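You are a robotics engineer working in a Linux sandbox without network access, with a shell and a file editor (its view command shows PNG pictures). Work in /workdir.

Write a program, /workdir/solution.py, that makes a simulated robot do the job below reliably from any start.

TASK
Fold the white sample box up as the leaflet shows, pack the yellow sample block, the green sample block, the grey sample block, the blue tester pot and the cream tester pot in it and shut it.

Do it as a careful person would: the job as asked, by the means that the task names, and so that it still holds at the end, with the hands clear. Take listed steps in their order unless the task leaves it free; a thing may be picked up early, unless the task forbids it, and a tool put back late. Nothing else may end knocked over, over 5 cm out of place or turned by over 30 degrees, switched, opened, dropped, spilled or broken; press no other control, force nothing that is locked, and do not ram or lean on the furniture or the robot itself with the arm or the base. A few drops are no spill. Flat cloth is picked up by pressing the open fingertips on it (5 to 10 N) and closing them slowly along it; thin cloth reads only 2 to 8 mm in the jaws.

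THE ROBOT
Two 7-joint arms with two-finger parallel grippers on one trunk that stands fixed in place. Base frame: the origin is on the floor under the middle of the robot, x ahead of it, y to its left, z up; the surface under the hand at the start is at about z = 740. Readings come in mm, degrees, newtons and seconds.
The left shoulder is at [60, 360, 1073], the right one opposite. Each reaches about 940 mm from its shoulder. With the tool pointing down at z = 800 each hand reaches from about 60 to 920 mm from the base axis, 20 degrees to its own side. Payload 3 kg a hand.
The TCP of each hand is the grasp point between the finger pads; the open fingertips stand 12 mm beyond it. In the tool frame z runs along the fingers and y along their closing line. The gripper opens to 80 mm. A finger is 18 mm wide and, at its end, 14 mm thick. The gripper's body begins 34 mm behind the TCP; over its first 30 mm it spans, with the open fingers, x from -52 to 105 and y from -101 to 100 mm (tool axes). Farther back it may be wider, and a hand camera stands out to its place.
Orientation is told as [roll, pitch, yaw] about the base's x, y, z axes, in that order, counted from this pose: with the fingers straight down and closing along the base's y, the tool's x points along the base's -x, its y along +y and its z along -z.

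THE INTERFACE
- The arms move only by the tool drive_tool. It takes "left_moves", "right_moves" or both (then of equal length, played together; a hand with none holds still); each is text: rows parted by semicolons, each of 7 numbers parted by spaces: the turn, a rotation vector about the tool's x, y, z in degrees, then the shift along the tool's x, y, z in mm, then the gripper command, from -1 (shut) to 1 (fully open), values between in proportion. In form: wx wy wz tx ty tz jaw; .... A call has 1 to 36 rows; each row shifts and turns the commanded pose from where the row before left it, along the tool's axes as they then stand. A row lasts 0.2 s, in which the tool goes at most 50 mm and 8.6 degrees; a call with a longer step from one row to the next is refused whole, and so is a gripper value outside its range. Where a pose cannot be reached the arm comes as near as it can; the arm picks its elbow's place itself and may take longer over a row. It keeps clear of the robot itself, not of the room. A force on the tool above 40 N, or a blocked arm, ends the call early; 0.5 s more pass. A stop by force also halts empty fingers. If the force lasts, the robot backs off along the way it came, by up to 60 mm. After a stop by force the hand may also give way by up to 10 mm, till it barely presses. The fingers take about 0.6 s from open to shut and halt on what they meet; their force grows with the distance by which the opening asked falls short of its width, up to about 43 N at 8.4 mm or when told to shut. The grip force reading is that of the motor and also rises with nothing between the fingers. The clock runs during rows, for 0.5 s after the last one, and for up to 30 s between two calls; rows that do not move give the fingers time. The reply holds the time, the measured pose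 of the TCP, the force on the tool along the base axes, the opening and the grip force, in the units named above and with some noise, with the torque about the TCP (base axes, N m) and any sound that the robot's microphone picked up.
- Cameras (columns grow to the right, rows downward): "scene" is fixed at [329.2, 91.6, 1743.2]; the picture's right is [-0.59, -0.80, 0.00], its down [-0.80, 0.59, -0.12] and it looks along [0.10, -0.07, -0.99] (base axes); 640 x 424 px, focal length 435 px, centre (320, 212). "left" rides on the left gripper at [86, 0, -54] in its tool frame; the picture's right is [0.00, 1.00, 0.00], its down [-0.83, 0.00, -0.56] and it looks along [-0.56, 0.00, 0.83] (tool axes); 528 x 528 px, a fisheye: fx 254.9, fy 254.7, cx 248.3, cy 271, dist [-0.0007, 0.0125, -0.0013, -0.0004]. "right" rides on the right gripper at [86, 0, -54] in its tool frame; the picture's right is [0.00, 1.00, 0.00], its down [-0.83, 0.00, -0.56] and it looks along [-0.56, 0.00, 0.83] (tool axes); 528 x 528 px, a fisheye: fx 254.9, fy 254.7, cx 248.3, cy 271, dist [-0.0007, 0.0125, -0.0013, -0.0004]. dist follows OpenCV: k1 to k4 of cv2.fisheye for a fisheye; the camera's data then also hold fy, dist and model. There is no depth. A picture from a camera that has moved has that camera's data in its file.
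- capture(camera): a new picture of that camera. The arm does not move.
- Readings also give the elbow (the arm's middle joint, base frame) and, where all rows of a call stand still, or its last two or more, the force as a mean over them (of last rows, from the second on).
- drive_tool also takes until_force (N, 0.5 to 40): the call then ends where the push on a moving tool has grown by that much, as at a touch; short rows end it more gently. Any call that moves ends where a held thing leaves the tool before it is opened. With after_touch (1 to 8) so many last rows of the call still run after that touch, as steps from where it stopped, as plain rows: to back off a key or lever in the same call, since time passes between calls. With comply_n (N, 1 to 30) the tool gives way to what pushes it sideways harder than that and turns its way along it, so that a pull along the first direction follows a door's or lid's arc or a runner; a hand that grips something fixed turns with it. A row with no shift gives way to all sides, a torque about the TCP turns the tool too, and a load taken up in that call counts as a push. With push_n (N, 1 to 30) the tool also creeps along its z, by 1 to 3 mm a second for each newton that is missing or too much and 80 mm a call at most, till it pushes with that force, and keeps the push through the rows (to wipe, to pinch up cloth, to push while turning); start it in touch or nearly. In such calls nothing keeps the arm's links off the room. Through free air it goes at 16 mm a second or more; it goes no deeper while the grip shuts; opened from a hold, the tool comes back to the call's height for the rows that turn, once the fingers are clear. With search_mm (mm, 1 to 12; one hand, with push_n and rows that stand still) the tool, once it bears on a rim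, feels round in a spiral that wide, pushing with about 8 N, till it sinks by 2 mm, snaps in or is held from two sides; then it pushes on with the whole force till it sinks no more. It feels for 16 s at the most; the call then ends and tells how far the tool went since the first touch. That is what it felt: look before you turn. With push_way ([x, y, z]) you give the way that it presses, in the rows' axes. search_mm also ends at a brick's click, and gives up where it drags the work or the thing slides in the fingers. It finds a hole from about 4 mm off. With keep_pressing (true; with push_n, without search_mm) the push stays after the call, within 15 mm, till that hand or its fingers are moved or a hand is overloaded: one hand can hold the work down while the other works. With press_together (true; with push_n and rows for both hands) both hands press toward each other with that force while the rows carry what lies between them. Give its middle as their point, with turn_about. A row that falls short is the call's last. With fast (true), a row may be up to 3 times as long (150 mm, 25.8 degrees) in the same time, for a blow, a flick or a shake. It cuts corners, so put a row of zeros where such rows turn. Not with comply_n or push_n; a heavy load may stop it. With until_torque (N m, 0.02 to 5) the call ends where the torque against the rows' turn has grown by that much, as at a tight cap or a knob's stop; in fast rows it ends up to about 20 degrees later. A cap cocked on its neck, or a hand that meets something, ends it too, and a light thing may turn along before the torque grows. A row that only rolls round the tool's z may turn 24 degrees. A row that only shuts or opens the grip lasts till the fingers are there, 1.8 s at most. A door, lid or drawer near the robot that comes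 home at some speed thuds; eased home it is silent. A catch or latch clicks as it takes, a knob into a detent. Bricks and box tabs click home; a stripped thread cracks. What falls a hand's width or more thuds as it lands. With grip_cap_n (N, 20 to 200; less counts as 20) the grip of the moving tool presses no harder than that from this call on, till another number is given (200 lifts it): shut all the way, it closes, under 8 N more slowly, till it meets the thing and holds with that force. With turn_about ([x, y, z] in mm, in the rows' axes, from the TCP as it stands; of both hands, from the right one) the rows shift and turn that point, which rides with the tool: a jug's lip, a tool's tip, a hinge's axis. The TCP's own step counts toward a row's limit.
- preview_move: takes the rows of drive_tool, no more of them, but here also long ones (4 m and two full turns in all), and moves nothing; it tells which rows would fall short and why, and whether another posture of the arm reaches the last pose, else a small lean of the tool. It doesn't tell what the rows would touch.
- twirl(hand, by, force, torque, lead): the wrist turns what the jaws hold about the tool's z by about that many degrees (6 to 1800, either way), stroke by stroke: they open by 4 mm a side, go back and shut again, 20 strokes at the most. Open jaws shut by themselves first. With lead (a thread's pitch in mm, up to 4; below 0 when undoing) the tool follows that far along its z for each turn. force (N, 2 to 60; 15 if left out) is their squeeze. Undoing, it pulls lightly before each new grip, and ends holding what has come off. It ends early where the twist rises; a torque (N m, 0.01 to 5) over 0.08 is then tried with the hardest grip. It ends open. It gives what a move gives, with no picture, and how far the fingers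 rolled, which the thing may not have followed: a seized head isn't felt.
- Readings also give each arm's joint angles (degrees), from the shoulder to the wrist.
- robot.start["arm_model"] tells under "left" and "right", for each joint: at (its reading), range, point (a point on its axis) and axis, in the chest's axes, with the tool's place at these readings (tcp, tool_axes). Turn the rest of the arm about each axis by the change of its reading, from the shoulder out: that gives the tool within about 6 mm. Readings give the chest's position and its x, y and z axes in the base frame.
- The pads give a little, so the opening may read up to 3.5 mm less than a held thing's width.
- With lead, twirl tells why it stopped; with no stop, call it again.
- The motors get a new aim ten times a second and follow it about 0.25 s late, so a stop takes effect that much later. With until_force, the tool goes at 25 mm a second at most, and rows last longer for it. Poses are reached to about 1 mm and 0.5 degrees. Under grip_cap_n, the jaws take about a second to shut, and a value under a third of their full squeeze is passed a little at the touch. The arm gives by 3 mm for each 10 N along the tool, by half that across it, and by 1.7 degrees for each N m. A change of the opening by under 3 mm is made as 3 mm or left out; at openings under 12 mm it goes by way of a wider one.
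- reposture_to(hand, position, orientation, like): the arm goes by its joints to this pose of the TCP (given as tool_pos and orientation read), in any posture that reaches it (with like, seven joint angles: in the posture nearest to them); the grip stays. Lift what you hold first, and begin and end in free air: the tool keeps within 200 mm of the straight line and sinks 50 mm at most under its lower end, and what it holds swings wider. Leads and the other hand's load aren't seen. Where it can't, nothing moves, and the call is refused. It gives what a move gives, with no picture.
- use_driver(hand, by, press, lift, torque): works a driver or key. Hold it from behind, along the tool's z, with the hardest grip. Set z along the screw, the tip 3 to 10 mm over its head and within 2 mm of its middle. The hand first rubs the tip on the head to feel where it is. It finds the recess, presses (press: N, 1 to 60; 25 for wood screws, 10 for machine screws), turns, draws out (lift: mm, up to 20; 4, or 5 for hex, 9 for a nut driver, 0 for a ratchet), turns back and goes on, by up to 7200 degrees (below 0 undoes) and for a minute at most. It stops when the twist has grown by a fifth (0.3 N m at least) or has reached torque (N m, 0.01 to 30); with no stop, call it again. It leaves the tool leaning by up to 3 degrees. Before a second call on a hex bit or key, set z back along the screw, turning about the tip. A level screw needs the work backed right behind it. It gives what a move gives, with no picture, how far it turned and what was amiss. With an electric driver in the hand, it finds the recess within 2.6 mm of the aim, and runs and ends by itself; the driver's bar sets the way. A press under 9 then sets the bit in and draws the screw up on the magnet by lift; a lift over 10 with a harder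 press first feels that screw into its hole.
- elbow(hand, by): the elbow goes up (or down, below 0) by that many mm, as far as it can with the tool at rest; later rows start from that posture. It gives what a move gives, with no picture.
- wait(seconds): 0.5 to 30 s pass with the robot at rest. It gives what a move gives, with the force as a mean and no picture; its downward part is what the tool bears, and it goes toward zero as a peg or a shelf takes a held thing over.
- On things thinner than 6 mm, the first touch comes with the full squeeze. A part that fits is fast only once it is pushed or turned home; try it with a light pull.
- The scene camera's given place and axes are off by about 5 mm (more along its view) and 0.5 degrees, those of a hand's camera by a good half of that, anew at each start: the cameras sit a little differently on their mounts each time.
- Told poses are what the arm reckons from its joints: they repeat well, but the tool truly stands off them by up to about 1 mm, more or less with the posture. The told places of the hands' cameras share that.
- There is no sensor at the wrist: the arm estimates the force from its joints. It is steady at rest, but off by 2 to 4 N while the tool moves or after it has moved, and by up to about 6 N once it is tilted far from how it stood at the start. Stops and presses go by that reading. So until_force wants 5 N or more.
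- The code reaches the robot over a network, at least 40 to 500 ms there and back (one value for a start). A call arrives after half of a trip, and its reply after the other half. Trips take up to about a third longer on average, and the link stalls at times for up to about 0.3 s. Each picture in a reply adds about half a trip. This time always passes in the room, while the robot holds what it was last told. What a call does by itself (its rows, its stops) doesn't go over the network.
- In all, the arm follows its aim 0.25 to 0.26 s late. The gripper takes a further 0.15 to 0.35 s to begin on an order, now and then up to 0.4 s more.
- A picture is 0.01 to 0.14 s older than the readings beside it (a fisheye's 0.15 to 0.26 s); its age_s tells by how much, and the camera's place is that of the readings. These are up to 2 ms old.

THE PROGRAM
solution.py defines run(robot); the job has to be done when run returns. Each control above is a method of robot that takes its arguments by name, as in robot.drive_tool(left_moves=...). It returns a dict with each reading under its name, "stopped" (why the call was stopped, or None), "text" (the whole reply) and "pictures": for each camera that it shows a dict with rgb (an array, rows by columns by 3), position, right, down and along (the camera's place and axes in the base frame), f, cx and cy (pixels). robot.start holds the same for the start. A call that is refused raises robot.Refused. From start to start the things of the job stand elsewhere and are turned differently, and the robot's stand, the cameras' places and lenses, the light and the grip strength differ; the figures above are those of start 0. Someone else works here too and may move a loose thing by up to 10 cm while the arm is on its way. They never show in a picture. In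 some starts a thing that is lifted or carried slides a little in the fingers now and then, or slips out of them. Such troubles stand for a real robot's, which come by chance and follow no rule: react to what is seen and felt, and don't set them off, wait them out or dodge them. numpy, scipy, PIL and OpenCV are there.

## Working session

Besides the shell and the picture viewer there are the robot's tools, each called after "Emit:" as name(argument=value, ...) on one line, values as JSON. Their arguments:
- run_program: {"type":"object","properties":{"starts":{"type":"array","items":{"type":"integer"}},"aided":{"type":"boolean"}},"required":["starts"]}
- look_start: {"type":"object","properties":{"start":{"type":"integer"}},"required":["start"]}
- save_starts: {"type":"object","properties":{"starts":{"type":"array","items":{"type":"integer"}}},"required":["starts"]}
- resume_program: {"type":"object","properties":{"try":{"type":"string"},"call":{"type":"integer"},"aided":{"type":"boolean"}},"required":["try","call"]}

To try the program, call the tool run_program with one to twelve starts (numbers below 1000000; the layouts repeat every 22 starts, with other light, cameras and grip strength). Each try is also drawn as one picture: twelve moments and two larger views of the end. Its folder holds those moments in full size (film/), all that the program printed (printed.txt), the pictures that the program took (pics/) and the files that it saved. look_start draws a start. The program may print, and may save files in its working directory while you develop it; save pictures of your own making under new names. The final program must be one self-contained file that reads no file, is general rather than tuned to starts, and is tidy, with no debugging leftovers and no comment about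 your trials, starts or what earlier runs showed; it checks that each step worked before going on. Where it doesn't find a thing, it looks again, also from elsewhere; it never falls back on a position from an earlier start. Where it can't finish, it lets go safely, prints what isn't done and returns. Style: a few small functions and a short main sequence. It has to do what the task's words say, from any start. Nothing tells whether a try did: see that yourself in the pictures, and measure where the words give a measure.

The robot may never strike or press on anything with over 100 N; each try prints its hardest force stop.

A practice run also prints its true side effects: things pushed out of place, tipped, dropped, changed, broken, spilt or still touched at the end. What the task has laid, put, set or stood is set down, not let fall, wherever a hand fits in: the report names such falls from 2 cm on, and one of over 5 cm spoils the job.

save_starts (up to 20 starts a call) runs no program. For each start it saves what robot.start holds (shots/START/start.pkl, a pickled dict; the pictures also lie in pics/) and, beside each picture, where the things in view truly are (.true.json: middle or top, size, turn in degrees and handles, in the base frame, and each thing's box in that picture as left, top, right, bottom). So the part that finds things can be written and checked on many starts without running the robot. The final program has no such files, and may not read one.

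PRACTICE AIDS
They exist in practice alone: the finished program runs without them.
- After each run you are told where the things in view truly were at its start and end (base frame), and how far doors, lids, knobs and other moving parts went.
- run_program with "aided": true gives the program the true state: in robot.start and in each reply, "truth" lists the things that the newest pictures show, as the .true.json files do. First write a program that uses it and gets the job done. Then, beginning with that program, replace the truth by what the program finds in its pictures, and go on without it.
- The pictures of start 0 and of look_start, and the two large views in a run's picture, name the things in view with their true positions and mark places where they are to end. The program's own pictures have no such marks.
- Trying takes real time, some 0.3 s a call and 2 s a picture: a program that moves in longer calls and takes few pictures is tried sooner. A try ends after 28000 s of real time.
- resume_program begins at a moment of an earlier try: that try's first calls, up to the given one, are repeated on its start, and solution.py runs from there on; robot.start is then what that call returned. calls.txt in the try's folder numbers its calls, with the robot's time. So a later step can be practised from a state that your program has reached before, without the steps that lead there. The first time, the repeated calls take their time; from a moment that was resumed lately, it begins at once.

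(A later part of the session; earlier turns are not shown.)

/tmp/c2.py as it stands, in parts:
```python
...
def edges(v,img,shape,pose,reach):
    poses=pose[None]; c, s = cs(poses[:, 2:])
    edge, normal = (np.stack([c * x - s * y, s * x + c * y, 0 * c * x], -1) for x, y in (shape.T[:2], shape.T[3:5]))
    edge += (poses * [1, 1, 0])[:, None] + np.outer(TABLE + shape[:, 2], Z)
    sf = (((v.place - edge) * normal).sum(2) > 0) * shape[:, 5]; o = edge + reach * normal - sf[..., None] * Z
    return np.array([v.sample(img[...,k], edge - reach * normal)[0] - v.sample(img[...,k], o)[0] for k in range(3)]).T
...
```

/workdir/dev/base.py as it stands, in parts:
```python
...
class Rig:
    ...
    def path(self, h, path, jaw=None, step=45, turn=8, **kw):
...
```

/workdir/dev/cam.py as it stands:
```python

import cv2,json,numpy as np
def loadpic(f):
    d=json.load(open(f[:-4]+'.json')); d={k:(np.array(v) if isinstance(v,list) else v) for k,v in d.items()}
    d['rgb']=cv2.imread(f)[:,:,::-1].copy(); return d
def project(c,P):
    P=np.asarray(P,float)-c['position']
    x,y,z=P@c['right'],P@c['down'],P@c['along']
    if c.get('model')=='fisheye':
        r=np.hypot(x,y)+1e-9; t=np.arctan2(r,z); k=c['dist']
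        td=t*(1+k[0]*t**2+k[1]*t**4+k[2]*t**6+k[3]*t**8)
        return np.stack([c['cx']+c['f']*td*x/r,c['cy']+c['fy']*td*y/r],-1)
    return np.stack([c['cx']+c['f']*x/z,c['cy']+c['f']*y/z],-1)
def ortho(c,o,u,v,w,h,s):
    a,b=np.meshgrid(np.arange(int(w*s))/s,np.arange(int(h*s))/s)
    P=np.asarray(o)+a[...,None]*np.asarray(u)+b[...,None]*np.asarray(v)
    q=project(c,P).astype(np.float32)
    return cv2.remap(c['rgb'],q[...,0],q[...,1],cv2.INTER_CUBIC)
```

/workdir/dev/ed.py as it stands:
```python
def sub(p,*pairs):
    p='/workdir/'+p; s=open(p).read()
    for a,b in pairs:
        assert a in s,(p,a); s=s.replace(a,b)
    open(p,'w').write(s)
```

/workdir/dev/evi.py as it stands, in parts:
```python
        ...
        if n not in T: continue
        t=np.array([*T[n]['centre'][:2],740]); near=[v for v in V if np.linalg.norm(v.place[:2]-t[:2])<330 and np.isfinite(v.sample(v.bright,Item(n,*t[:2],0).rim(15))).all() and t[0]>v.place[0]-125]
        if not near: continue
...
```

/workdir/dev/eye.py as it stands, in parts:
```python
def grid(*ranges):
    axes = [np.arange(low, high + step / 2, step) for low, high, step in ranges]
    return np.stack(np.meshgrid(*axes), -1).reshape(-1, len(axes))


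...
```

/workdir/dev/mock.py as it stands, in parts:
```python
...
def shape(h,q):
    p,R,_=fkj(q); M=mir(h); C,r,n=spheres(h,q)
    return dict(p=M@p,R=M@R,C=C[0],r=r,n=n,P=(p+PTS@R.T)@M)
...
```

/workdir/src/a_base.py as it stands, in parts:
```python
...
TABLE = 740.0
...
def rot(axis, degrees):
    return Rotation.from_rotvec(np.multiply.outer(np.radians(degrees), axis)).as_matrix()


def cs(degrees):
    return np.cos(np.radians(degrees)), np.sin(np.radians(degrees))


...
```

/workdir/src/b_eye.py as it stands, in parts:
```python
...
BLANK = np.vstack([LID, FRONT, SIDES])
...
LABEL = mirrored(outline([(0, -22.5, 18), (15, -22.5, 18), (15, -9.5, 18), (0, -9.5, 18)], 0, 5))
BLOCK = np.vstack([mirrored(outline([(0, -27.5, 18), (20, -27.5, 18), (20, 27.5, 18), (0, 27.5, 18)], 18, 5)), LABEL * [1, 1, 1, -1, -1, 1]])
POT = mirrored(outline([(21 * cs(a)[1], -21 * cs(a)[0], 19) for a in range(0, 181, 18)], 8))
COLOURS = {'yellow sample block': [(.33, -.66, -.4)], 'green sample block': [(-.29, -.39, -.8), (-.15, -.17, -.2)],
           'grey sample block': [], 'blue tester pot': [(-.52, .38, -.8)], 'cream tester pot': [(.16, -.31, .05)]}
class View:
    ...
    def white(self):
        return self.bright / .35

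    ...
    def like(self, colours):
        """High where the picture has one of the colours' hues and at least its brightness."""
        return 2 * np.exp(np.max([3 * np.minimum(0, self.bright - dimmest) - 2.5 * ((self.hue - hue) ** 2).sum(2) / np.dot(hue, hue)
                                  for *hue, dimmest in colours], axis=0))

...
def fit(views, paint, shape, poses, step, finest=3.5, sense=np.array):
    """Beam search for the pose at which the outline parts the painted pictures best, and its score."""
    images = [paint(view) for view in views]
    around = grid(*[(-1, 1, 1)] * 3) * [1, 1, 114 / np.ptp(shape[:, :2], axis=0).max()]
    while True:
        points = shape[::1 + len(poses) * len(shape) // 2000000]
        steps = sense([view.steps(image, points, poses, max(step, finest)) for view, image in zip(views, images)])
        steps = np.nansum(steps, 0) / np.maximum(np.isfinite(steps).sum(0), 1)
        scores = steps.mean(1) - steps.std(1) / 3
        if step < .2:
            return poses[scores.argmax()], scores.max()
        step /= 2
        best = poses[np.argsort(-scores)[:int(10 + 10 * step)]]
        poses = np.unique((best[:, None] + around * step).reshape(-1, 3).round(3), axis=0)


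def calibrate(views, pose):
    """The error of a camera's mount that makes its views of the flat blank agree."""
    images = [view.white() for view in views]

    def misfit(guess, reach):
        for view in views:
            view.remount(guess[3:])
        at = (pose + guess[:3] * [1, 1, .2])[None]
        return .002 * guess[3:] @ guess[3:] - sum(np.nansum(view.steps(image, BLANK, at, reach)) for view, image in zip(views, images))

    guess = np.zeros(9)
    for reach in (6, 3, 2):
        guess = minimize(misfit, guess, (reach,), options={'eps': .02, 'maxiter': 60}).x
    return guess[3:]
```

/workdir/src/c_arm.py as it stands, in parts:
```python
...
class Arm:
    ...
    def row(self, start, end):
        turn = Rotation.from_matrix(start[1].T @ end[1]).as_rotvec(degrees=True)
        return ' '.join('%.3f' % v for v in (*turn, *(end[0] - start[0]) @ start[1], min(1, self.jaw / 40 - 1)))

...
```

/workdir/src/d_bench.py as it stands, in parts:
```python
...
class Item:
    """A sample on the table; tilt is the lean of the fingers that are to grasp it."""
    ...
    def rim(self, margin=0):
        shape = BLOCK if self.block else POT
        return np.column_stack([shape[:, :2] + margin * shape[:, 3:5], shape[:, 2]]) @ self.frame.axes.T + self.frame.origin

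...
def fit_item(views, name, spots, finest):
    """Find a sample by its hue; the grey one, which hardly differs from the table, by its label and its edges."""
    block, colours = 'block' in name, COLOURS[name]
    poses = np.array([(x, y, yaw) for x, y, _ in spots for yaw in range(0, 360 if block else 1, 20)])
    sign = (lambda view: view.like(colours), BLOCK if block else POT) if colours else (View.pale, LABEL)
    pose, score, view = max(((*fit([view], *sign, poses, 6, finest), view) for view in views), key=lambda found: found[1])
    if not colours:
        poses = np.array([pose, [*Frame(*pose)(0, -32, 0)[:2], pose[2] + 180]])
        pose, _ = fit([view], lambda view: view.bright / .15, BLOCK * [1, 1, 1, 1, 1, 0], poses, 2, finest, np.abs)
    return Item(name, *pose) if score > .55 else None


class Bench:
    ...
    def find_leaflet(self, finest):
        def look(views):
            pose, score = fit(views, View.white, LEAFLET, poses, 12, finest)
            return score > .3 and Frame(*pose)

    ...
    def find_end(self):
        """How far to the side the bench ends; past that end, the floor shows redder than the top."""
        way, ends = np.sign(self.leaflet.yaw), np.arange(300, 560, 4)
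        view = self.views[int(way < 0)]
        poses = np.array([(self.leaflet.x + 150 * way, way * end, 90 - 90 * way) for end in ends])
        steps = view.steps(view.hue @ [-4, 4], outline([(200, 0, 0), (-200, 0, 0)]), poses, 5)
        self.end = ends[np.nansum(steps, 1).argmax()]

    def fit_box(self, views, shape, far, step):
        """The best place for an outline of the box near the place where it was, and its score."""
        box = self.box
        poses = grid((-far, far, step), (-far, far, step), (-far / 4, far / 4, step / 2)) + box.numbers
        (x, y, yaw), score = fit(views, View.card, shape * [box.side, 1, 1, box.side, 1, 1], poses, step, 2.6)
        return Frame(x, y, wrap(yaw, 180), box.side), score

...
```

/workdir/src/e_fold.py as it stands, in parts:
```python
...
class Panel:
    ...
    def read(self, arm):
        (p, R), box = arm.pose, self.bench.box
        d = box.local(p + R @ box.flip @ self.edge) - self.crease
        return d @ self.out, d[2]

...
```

```bash
cd /workdir && python3 - <<'E'
import sys,re; sys.path.insert(0,'dev')
from ed import sub
s=open('src/b_eye.py').read()
a=s.index("COLOURS = {"); 
new='''# What tells an edge: rows of weights for the three steps of a View and a constant; all the rows have to come out positive.
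WHITE, CARD, DARK, BENCH_TOP = [(3.7, 0, 0, 0)], [(3.7, 8, -8, 0)], [(-9, 0, 0, 0)], [(0, -12, 12, 0)]
COLOURS = {'yellow sample block': [(0, 20, 0, 0), (-1, 0, -6, 0)],
           'green sample block': [(0, -25, 0, 0), (0, 0, -25, 0)],
           'grey sample block': [(3.2, -15, 0, 0), (3.2, 0, -8, 0)],
           'blue tester pot': [(0, -7, 0, 0), (0, 0, 14, 0)],
           'cream tester pot': [(0, 0, -22, 0), (0, 20, -10, 0), (6, 0, 8, 2)]}


class View:
    """A hand camera's picture as the logs of brightness, red over green and blue over green, whose steps hardly depend on the light."""

    def __init__(self, picture, mount):
        self.lens = picture
        self.remount(mount)
        rgb = cv2.GaussianBlur(picture['rgb'].astype(np.float32), (0, 0), .7) + 45
        rows, columns = np.indices(rgb.shape[:2])
        rgb[(rows > 330) | (np.hypot(columns - picture['cx'], rows - picture['cy']) > 285)] = np.nan
        self.tones = np.log([rgb.mean(2), rgb[..., 0] / rgb[..., 1], rgb[..., 2] / rgb[..., 1]])

    def remount(self, mount):
        """Correct the camera's told place by a shift (mm) and a turn (fifths of a degree)."""
        axes = np.array([self.lens[key] for key in ('right', 'down', 'along')]).T
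        self.place, self.axes = self.lens['position'] + axes @ mount[:3], axes @ rot(mount[3:], .2)

    def sample(self, points):
        lens = self.lens
        x, y, z = np.moveaxis((points - self.place) @ self.axes, -1, 0)
        r = np.hypot(x, y) + 1e-9
        t = np.minimum(np.arctan2(r, z), 1.5)
        t = t * np.polyval([*lens['dist'][::-1], 1], t * t) / r
        pixels = np.array([lens['cy'] + lens['fy'] * t * y, lens['cx'] + lens['f'] * t * x])
        return np.array([map_coordinates(tone, pixels, order=1, cval=np.nan) for tone in self.tones], float)

    def steps(self, rule, shape, poses, reach):
        """For each pose (x, y, yaw) and outline point, how well the step from outside to inside fits a rule (-1 to 1)."""
        c, s = cs(poses[:, 2:])
        edge, normal = (np.stack([c * x - s * y, s * x + c * y, 0 * c * x], -1) for x, y in (shape.T[:2], shape.T[3:5]))
        edge += (poses * [1, 1, 0])[:, None] + np.outer(TABLE + shape[:, 2], Z)
        seen_face = (((self.place - edge) * normal).sum(2) > 0) * shape[:, 5]
        step = self.sample(edge - reach * normal) - self.sample(edge + reach * normal - seen_face[..., None] * Z)
        return np.tanh(np.min([np.tensordot(row[:3], step, 1) + row[3] for row in rule], axis=0))


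def fit(views, rule, shape, poses, step, finest=3.5, sense=np.array):
    """Beam search for the pose at which the edges along an outline fit a rule best, and its score."""
    around = grid(*[(-1, 1, 1)] * 3) * [1, 1, 114 / np.ptp(shape[:, :2], axis=0).max()]
    while True:
        points = shape[::1 + len(poses) * len(shape) // 2000000]
        steps = sense([view.steps(rule, points, poses, max(step, finest)) for view in views])
'''
b=s.index("        steps = np.nansum(steps, 0) / np.maximum")
s=s[:a]+"\n"+new+s[b:]
s=s.replace('''    images = [view.white() for view in views]

''','').replace("sum(np.nansum(view.steps(image, BLANK, at, reach)) for view, image in zip(views, images))","sum(np.nansum(view.steps(WHITE, BLANK, at, reach)) for view in views)")
open('src/b_eye.py','w').write(s)
sub('src/d_bench.py',
('''    """Find a sample by its hue; the grey one, which hardly differs from the table, by its label and its edges."""
    block, colours = 'block' in name, COLOURS[name]
''','''    """Find a sample by its colour; the grey one, which hardly differs from the table, by its label and its edges."""
    block, grey = 'block' in name, 'grey' in name
'''),
('''    sign = (lambda view: view.like(colours), BLOCK if block else POT) if colours else (View.pale, LABEL)
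    pose, score, view = max(((*fit([view], *sign, poses, 6, finest), view) for view in views), key=lambda found: found[1])
    if not colours:
''','''    shape = LABEL if grey else BLOCK if block else POT
    pose, score, view = max(((*fit([view], COLOURS[name], shape, poses, 6, finest), view) for view in views), key=lambda found: found[1])
    if grey:
'''),
("lambda view: view.bright / .15,","DARK,"),("View.white","WHITE"),("View.card","CARD"),("view.hue @ [-4, 4]","BENCH_TOP"))
sub('dev/evi.py',("np.isfinite(v.sample(v.bright,Item(n,*t[:2],0).rim(15))).all()","np.isfinite(v.sample(Item(n,*t[:2],0).rim(15))).all()"))
E
export OMP_NUM_THREADS=1; (python3 dev/evi.py src r > /tmp/r.txt 2>&1 &);  python3 dev/evi.py src s; cat /tmp/r.txt
```

```text
yello 113 median 0.97 err [3.4 6.6] [0.8 1.9] s16:0.77 s3300:0.82 s3344:0.84 s3100:0.84 s3308:0.84 s3166:0.84 s3316:0.86 s8:0.86 s3341:0.87
green 110 median 0.94 err [3.5 7.6] [0.5 2.2] s3306:0.64 s3330:0.66 s3328:0.70 s3303:0.74 s8:0.74 s3331:0.78 s6:0.78 s3337:0.79 s15:0.79
grey  111 median 0.94 err [3.8 9.1] [1.4 3.5] s3330:0.74 s3306:0.80 s3350:0.80 s7:0.82 s18:0.84 s19:0.85 s3328:0.85 s37:0.85 s3333:0.87
blue  118 median 0.96 err [3.4 7.2] [0. 0.] s28:0.72 s18:0.74 s3317:0.75 s30:0.78 s3303:0.79 s3311:0.80 s3333:0.81 s3107:0.82 s10:0.82
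cream 118 median 0.94 err [3.3 6.7] [0. 0.] s3350:0.02 s3318:0.46 s3180:0.69 s3:0.73 s7:0.73 s3107:0.74 s3343:0.75 s3092:0.77 s3063:0.78
yello 26 median 0.93 err [2.  3.3] [0.6 2. ] r1076:0.76 r1005:0.79 r1068:0.89 r1054:0.89 r1018:0.89 r1024:0.89 r1039:0.90 r1002:0.90 r1061:0.90
green 34 median 0.91 err [2.1 3.2] [0.7 2.2] r1018:0.66 r1005:0.76 r3:0.80 r8:0.80 r1002:0.85 r18:0.87 r1101:0.87 r1014:0.88 r1035:0.88
grey  31 median 0.93 err [3.  4.4] [1.6 4.2] r1005:0.86 r1061:0.87 r1083:0.89 r1079:0.90 r1009:0.90 r1016:0.91 r1035:0.91 r18:0.91 r1014:0.91
blue  34 median 0.94 err [1.5 3.1] [0. 0.] r1032:0.85 r1054:0.86 r8:0.86 r18:0.88 r3:0.88 r1003:0.90 r1076:0.91 r1061:0.91 r1035:0.91
cream 34 median 0.93 err [1.4 2.7] [0. 0.] r1016:0.43 r1079:0.61 r1024:0.74 r1054:0.76 r3:0.81 r1002:0.84 r1018:0.87 r1019:0.88 r1005:0.88
```

```bash
cd /workdir && wc -l src/*.py && cp -r src bak/src_ctx16start && cat src/b_eye.py
```

```text
   93 src/a_base.py
  104 src/b_eye.py
  250 src/c_arm.py
  520 src/d_bench.py
  342 src/e_fold.py
 1309 total
# ---------------------------------------------------------------- seeing

def outline(corners, drop=0, spacing=12):
    """Rows of (x, y, z, normal x, normal y, height of the side face) along anticlockwise corners."""
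    rows = []
    for a, b in zip(np.array(corners, float), np.array(corners[1:], float)):
        count = max(1, round(np.linalg.norm(b - a) / spacing))
        normal = np.cross(b - a, Z)[:2] / np.linalg.norm((b - a)[:2])
        rows += [(*(a + (b - a) * (k + .5) / count), *normal, drop) for k in range(count)]
    return np.array(rows)


def mirrored(*parts):
    half = np.vstack(parts)
    return np.vstack([half, half * [-1, 1, 1, -1, 1, 1]])


WINGS = mirrored(outline([(90, 142, 2), (101, 153, 2), (115.5, 177, 2), (115.5, 261, 2), (88, 270.5, 2)], 2, 6))
FLAP = mirrored(outline([(69.5, 290, 2), (61.5, 320, 2), (0, 320, 2)], 2, 6))
BENT_FLAP = mirrored(outline([(69.5, 287, 8), (61.5, 307, 30), (0, 307, 30)], 0, 4))
FRONT = mirrored(outline([(0, -179.5, 3), (28, -179.5, 3)], 3, 6), outline([(28, -182, 3), (60, -182, 3)], 3, 6),
                 outline([(76, -179.5, 3), (77.5, -142, 3)], 3, 6))
SIDES = mirrored(outline([(126, -117, 3), (126, -80, 3), (128, -77, 3), (128, 77, 3), (126, 80, 3), (126, 113, 3)], 3, 6))
TRAY = mirrored(outline([(0, -83, 50), (83, -83, 50), (83, 70, 48.5)], 48, 6))
LID = np.vstack([WINGS, FLAP])
BLANK = np.vstack([LID, FRONT, SIDES])
LEAFLET = outline([(-210, 0, 0), (210, 0, 0)], 0, 6)
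LABEL = mirrored(outline([(0, -22.5, 18), (15, -22.5, 18), (15, -9.5, 18), (0, -9.5, 18)], 0, 5))
BLOCK = np.vstack([mirrored(outline([(0, -27.5, 18), (20, -27.5, 18), (20, 27.5, 18), (0, 27.5, 18)], 18, 5)), LABEL * [1, 1, 1, -1, -1, 1]])
POT = mirrored(outline([(21 * cs(a)[1], -21 * cs(a)[0], 19) for a in range(0, 181, 18)], 8))

# What tells an edge: rows of weights for the three steps of a View and a constant; all the rows have to come out positive.
WHITE, CARD, DARK, BENCH_TOP = [(3.7, 0, 0, 0)], [(3.7, 8, -8, 0)], [(-9, 0, 0, 0)], [(0, -12, 12, 0)]
COLOURS = {'yellow sample block': [(0, 20, 0, 0), (-1, 0, -6, 0)],
           'green sample block': [(0, -25, 0, 0), (0, 0, -25, 0)],
           'grey sample block': [(3.2, -15, 0, 0), (3.2, 0, -8, 0)],
           'blue tester pot': [(0, -7, 0, 0), (0, 0, 14, 0)],
           'cream tester pot': [(0, 0, -22, 0), (0, 20, -10, 0), (6, 0, 8, 2)]}


class View:
    """A hand camera's picture as the logs of brightness, red over green and blue over green, whose steps hardly depend on the light."""

    def __init__(self, picture, mount):
        self.lens = picture
        self.remount(mount)
        rgb = cv2.GaussianBlur(picture['rgb'].astype(np.float32), (0, 0), .7) + 45
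        rows, columns = np.indices(rgb.shape[:2])
        rgb[(rows > 330) | (np.hypot(columns - picture['cx'], rows - picture['cy']) > 285)] = np.nan
        self.tones = np.log([rgb.mean(2), rgb[..., 0] / rgb[..., 1], rgb[..., 2] / rgb[..., 1]])

    def remount(self, mount):
        """Correct the camera's told place by a shift (mm) and a turn (fifths of a degree)."""
        axes = np.array([self.lens[key] for key in ('right', 'down', 'along')]).T
        self.place, self.axes = self.lens['position'] + axes @ mount[:3], axes @ rot(mount[3:], .2)

    def sample(self, points):
        lens = self.lens
        x, y, z = np.moveaxis((points - self.place) @ self.axes, -1, 0)
        r = np.hypot(x, y) + 1e-9
        t = np.minimum(np.arctan2(r, z), 1.5)
        t = t * np.polyval([*lens['dist'][::-1], 1], t * t) / r
        pixels = np.array([lens['cy'] + lens['fy'] * t * y, lens['cx'] + lens['f'] * t * x])
        return np.array([map_coordinates(tone, pixels, order=1, cval=np.nan) for tone in self.tones], float)

    def steps(self, rule, shape, poses, reach):
        """For each pose (x, y, yaw) and outline point, how well the step from outside to inside fits a rule (-1 to 1)."""
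        c, s = cs(poses[:, 2:])
        edge, normal = (np.stack([c * x - s * y, s * x + c * y, 0 * c * x], -1) for x, y in (shape.T[:2], shape.T[3:5]))
        edge += (poses * [1, 1, 0])[:, None] + np.outer(TABLE + shape[:, 2], Z)
        seen_face = (((self.place - edge) * normal).sum(2) > 0) * shape[:, 5]
        step = self.sample(edge - reach * normal) - self.sample(edge + reach * normal - seen_face[..., None] * Z)
        return np.tanh(np.min([np.tensordot(row[:3], step, 1) + row[3] for row in rule], axis=0))


def fit(views, rule, shape, poses, step, finest=3.5, sense=np.array):
    """Beam search for the pose at which the edges along an outline fit a rule best, and its score."""
    around = grid(*[(-1, 1, 1)] * 3) * [1, 1, 114 / np.ptp(shape[:, :2], axis=0).max()]
    while True:
        points = shape[::1 + len(poses) * len(shape) // 2000000]
        steps = sense([view.steps(rule, points, poses, max(step, finest)) for view in views])
        steps = np.nansum(steps, 0) / np.maximum(np.isfinite(steps).sum(0), 1)
        scores = steps.mean(1) - steps.std(1) / 3
        if step < .2:
            return poses[scores.argmax()], scores.max()
        step /= 2
        best = poses[np.argsort(-scores)[:int(10 + 10 * step)]]
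        poses = np.unique((best[:, None] + around * step).reshape(-1, 3).round(3), axis=0)


def calibrate(views, pose):
    """The error of a camera's mount that makes its views of the flat blank agree."""
    def misfit(guess, reach):
        for view in views:
            view.remount(guess[3:])
        at = (pose + guess[:3] * [1, 1, .2])[None]
        return .002 * guess[3:] @ guess[3:] - sum(np.nansum(view.steps(WHITE, BLANK, at, reach)) for view in views)

    guess = np.zeros(9)
    for reach in (6, 3, 2):
        guess = minimize(misfit, guess, (reach,), options={'eps': .02, 'maxiter': 60}).x
    return guess[3:]
```

```bash
cd /workdir && cat dev/data.py dev/evi.py dev/evb.py; cat mk; cat dev/hook.py
```

```text
"""pairs of views with the samples at their first places"""
import sys,json,glob,os; sys.path[:0]=['/workdir','/workdir/dev']
import numpy as np, truth
from cam import loadpic
def build(d='/workdir/src'):
    G={}; exec(compile(''.join(open(f).read() for f in sorted(glob.glob(d+'/[a-e]_*.py'))),'sol','exec'),G); return G
LEAF=json.load(open('/workdir/dev/leaf.json')); END={12:340,13:390,5:440,1:490,20:490}
def cases(kind='rs'):
    out=[]
    if 'r' in kind:
        seen=set()
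        for d in sorted(glob.glob('/workdir/runs/0[6-9][0-9]_start*')+glob.glob('/workdir/runs/1[0-9][0-9]_start*'))[::-1]:
            s=int(d.split('start')[1])
            if s in seen or not os.path.exists(d+'/log.txt') or not open(d+'/log.txt').read().startswith('== 0'): continue
            fs=sorted(glob.glob(d+'/pics/*.png'),key=lambda f:int(f.split('/')[-1].split('_')[0]))
            st=[json.loads(l.split(' ',2)[2]) for l in open(d+'/states.txt') if l.startswith('STATE 1 ')]
            if len(fs)<13 or not st or 'left' not in fs[11] or 'right' not in fs[12]: continue
            seen.add(s); out.append(('r%d'%s,s%22,fs[11:13],st[0]['mounts'],fs[5:11]))
    if 's' in kind:
        for d in sorted(glob.glob('/workdir/shots/*'),key=lambda d:int(d.split('/')[-1])):
            s=int(d.split('/')[-1]); out.append(('s%d'%s,s%22,[d+'/pics/000_left.png',d+'/pics/000_right.png'],np.zeros((2,6)),[]))
    return out
def views(G,c): return [G['View'](loadpic(f),np.array(m)) for f,m in zip(c[2],c[3])]
"""sample scores over all cases: evi.py SRC KIND [part]"""
import sys; sys.path[:0]=['/workdir/dev']
from data import *
import warnings,pickle; warnings.simplefilter('ignore')
G=build(sys.argv[1]); globals().update({k:v for k,v in G.items() if k[:2]!='__'}); R=[]; S=[]; f0=fit
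def f(*a,**k):
    r=f0(*a,**k); S.append(r); return r
G['fit']=f
for c in cases(sys.argv[2]):
    T=truth.load(c[1]); V=views(G,c)
    for n in COLOURS:
        if n not in T: continue
        t=np.array([*T[n]['centre'][:2],740]); near=[v for v in V if np.linalg.norm(v.place[:2]-t[:2])<330 and np.isfinite(v.sample(Item(n,*t[:2],0).rim(15))).all() and t[0]>v.place[0]-125]
        if not near: continue
        S.clear(); it=G['fit_item'](near,n,t+grid((-17,17,7),(-17,17,7),(0,0,1)),3); sc=max(s[1] for s in S[:len(near)]); p=S[-1][0] if 'grey' in n else max(S,key=lambda s:s[1])[0]
        R.append((n[:5],sc,c[0],np.linalg.norm(p[:2]-t[:2]),abs(wrap(p[2]-T[n]['yaw'],180))*('block' in n)))
for n in COLOURS:
    r=sorted([x for x in R if x[0]==n[:5]],key=lambda x:x[1]); print(n[:5],len(r),'median %.2f'%np.median([x[1] for x in r]),'err',np.percentile([x[3] for x in r],[50,95]).round(1),np.percentile([x[4] for x in r],[50,95]).round(1),*['%s:%.2f'%(x[2],x[1]) for x in r[:9]])
"""leaflet, end and box scores over all cases"""
import sys; sys.path[:0]=['/workdir/dev']
from data import *
import warnings; warnings.simplefilter('ignore')
G=build(); globals().update({k:v for k,v in G.items() if k[:2]!='__'}); R=[]
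for c in cases(sys.argv[1]):
    T=truth.load(c[1])['white sample box']; V=views(G,c); t=np.array([*T['centre'][:2],T['yaw']]); poses=grid((-8,8,2),(-8,8,2),(-2,2,1))+t; o=[]
    for paint in (View.white,View.card):
        for shape in (BLANK,LID):
            p,s=fit(V,paint,shape,poses,2,2.6); o.append(s)
    R.append((o[2],c[0],c[1],np.round(o,2)))
for r in sorted(R,key=lambda r:r[0])[:14]: print(*r[1:])
print(np.percentile([r[3] for r in R],[5,50],axis=0).round(2))
#!/usr/bin/env python3
"""./mk [last] | ./mk RUN FIRST [LAST] | ./mk final"""
import os, sys, glob, json
a=sys.argv[1:]; src=''.join(open(f).read() for f in sorted(glob.glob('/workdir/src/[a-e]_*.py')))
if a==['final']: open('/workdir/solution.py','w').write(src); sys.exit()
state,first,last=None,0,99
if len(a)==1: last=int(a[0])
if len(a)>1:
    d=glob.glob('/workdir/runs/%03d_start%s'%(int(a[0].split(':')[0]),(a[0]+':*').split(':')[1]))[0]; first=int(a[1]); last=int(a[2]) if len(a)>2 else 99
    state=[json.loads(l.split(' ',2)[2]) for l in open(d+'/states.txt') if l.startswith('STATE %d '%first)][-1]
    print('resume',d.split('/')[-1],'call',state['call'])
open('/workdir/solution.py','w').write(src+open('/workdir/dev/hook.py').read()+'\nSTATE, FIRST, LAST, PEEK = %r, %d, %d, %r\n'%(state,first,last,bool(os.environ.get('PEEK'))))


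# ================================================================ DEV HOOK
import json, time, traceback
TRUTH, CALLS, CLOCK, SHOWN = {}, [0], [0], {}


say = print


def print(*a, **k):
    with open('log.txt', 'a') as f:
        say(*a, file=f, **k)
    if a and str(a[0]).startswith(('FAILED', 'Trouble', 'END')):
        say(STEP[0], *[str(x)[:110] for x in a])


STEP, BENCH = [0], []


def peek(tag, arm):
    if PEEK:
        r = arm.bench.robot.wait(seconds=.5)
        for a in arm.bench.arms:
            arm.bench.robot.capture(camera=a.name)
        print('     ', tag, 'tip', np.round(arm.bench.box.local(arm.pose[0] + arm.pose[1][:, 2] * TIP), 1), 'w', arm.width, 'F', np.round(r[arm.name + '_wrist_force']), end='')
        hinges()


def note(tag, *v):
    print('   ', tag, *[np.round(x, 1) if not isinstance(x, str) else x for x in v])


class Spy:
    def __init__(self, robot):
        self.r, self.start, self.Refused = robot, robot.start, robot.Refused

    def __getattr__(self, name):
        def call(**k):
            r = getattr(self.r, name)(**k)
            CALLS[0] += 1
            CLOCK[0] = r.get('time_s', CLOCK[0])
            if name != 'capture' and BENCH and BENCH[0].box:
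                b, f = BENCH[0], [f for f in traceback.extract_stack() if f.name not in ('call', 'move', 'grip', 'touch', 'press', 'g')][-1]
                line = '%d %s:%d ' % (CALLS[0], f.name, f.lineno)
                for tag, a in (('F', b.front), ('B', b.back)) if hasattr(b, 'front') else ():
                    p, o = np.array(r[a.name + '_tool_pos']), r[a.name + '_orientation']
                    p = b.box.local(p + (Rotation.from_euler('xyz', o, degrees=True).as_matrix() @ DOWN)[:, 2] * TIP)
                    if p[2] < 300:
                        line += '%s(%.1f %.1f %.1f) w%.1f f[%d %d %d] ' % (tag, *p, r[a.name + '_gripper_width'], *np.round(np.array(r[a.name + '_wrist_force']) @ b.box.axes))
                say(line + str(r['stopped'] or '')[:260], file=open('replies.txt', 'a'))
            if name == 'capture':
                TRUTH.update({t['name']: dict(t, at=CALLS[0]) for t in r.get('truth', [])})
            if (r.get('stopped') and ('until_force' not in k or 'its limit' in r['text'])) or 'out of reach' in r['text']:
                print('    !! call', CALLS[0], ['%s:%d' % (f.name, f.lineno) for f in traceback.extract_stack()[-4:-2]], str(r['stopped'])[:70], [l[:150] for l in r['text'].split('\n') if 'out of reach' in l], *[np.round(r[n + '_joint angles']).astype(int).tolist() for n in ('left', 'right')])
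            if 'heard' in r['text']:
                print('    >> call', CALLS[0], [l for l in r['text'].split('\n') if 'heard' in l])
            return r
        return call


def hinges():
    b = TRUTH.get('white sample box')
    if b:
        now = {''.join(w[0] for w in n[17:].split()): round(t.get('now', 0)) for n, t in sorted(TRUTH.items()) if n.startswith('white sample box ')}
        now['tilt'] = round(b['tilt'])
        print('', *['%s=%d' % (k, v) for k, v in now.items() if abs(v - SHOWN.get(k, 0)) > 1], end='')
        SHOWN.update({k: v for k, v in now.items() if abs(v - SHOWN.get(k, 0)) > 1})
    print()


def err(name, x, y, yaw, period=360):
    t = TRUTH.get(name)
    return '%s(%.1f %.1f %.1f)' % (name.split()[0], x - t['centre'][0], y - t['centre'][1], wrap(yaw - t['yaw'], period)) if t else ''


def spy(owner, name, after):
    f = owner[name] if isinstance(owner, dict) else getattr(owner, name)

    def g(*a, **k):
        r = f(*a, **k)
        after(r, *a)
        return r
    g.__name__ = name
    owner.__setitem__(name, g) if isinstance(owner, dict) else setattr(owner, name, g)


SCORE, SCORES = [0], []
spy(globals(), 'fit', lambda r, *a: SCORE.__setitem__(0, r[1]))
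spy(Bench, 'find_box', lambda r, b, *a: (print('    call', CALLS[0], 'box', np.round([r.x, r.y, r.yaw], 1), *SCORES, err('white sample box', r.x, r.y, r.yaw, 180)[5:], end=''), hinges(), SCORES.clear()))
def items_seen(r, b, *a):
    bad = [err(n, i.frame.x, i.frame.y, i.frame.yaw * i.block, 180 if i.block else 1e-3) for n, i in b.items.items() if n in TRUTH and np.hypot(*(i.frame.origin[:2] - TRUTH[n]['centre'][:2])) > 5.5]
    if bad or len(b.items) + len(b.packed) < 5:
        print('    items', len(b.items), *bad)


spy(Bench, 'find_items', items_seen)
spy(Bench, 'fit_box', lambda r, b, v, shape, far, step: SCORES.append('%d:%.2f' % (far, r[1])))
spy(Bench, 'find_leaflet', lambda r, b, f: note('leaflet', [b.leaflet.x, b.leaflet.y, b.leaflet.yaw], SCORE[0] * 10))
spy(globals(), 'next_slot', lambda r, b, *a: (r[1] or r[0] != SLOTS[len(b.packed)]) and note('slot', r[0][0], r[0][1:], r[1]))
spy(Bench, 'tour', lambda r, b, a: note('tour', a.name))
spy(Bench, 'find_end', lambda r, b: note('end', b.end))
spy(globals(), 'calibrate', lambda r, *a: note('mount', r))
spy(globals(), 'take', lambda r, b, arm, item, *a: note('took', item.name, arm.name, arm.width, err(item.name, b.items[item.name].frame.x, b.items[item.name].frame.y, b.items[item.name].frame.yaw, 180)))


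def pk(b, tag):
    t0 = CALLS[0]
    for c in ('scene', b.front.name, b.back.name):
        b.robot.capture(camera=c)
    h = {''.join(w[0] for w in n[17:].split()): t.get('now', 0) for n, t in TRUTH.items() if n.startswith('white sample box ') and t['at'] > t0}
    s = ' '.join('%s=%.1f' % (k, h[k]) for k in ('fw', 'wt', 'iw', 'ls', 'rs', 'lfe', 'rfe') if k in h)
    if all(k in h for k in ('fw', 'wt', 'iw')):
        a = np.cumsum([h['fw'], h['wt'], h['iw']])
        s += ' tab(%.1f %.1f)' % (-81.5 - cs(a)[0] @ [47.3, 6.6, 47.1], 1.5 + cs(a)[1] @ [47.3, 6.6, 47.1])
    arm = b.front
    print(tag, np.round(b.box.local(arm.pose[0] + arm.pose[1][:, 2] * TIP), 1)[1:], 'w', arm.width, s, 'clicks', b.clicks)


for _n in ('grip', 'move'):
    spy(Arm, _n, lambda r, a, *k, _n=_n: PEEK and a is getattr(a.bench, 'front', 0) and traceback.extract_stack()[-3].name in ('press_tabs', 'press') and 'press_tabs' in [f.name for f in traceback.extract_stack()] and len(k) > 1 and pk(a.bench, '  %s B%.1f' % (_n, a.other.pose[0][2] - 752)))


def save(*a):
    say(*a, file=open('states.txt', 'a'), flush=True)


def dump(b):
    F = lambda f: f and [round(float(v), 2) for v in (f.x, f.y, f.yaw)] + [f.side]
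    return json.dumps(dict(call=CALLS[0], leaflet=F(b.leaflet), end=float(b.end), box=F(b.box), upright=b.upright, packed={n: F(i.frame)[:3] + [l] for n, (i, l) in b.packed.items()}, clicks=b.clicks,
                           items={n: F(i.frame)[:3] for n, i in b.items.items()}, mounts=[np.round(a.mount, 2).tolist() for a in b.arms]))


def run(robot):
    b = Bench(Spy(robot))
    BENCH.append(b)
    if STATE:
        CALLS[0] = STATE['call']
        b.leaflet, b.box, b.upright, b.packed = Frame(*STATE['leaflet']), Frame(*STATE['box']), STATE['upright'], {}
        for k, n in enumerate(STATE['packed']):
            v = STATE['packed'][n] if isinstance(STATE['packed'], dict) else (*SLOTS[k][1:], 0)
            b.packed[n] = Item(n, *v[:3]), v[3]
        b.end, b.clicks, b.tipped = STATE['end'], STATE['clicks'], FIRST > 8
        b.items = {n: Item(n, *v) for n, v in STATE['items'].items()}
        b.back, b.front = b.arms[::b.box.side]
        for a, m in zip(b.arms, STATE['mounts']):
            a.mount = np.array(m)
    if 'test' in globals():
        return test(b)
    for i, (name, step, *arguments) in list(enumerate(steps()))[FIRST:LAST + 1]:
        save('STATE', i, dump(b))
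        STEP[0] = i
        print('==', i, name, 't=%d' % CLOCK[0], 'cpu=%d' % time.process_time())
        try:
            assert insist(b, step, *arguments)
        except Exception as e:
            print('FAILED', repr(e), [(f.name, f.lineno) for f in traceback.extract_tb(e.__traceback__)][1:])
            break
    else:
        b.rest()
        save('STATE', i + 1, dump(b))
    for c in ('left', 'right', 'scene'):
        b.robot.capture(camera=c)
    hinges()
    print('END', CALLS[0], *['%s=%d' % kv for kv in SHOWN.items()])
```

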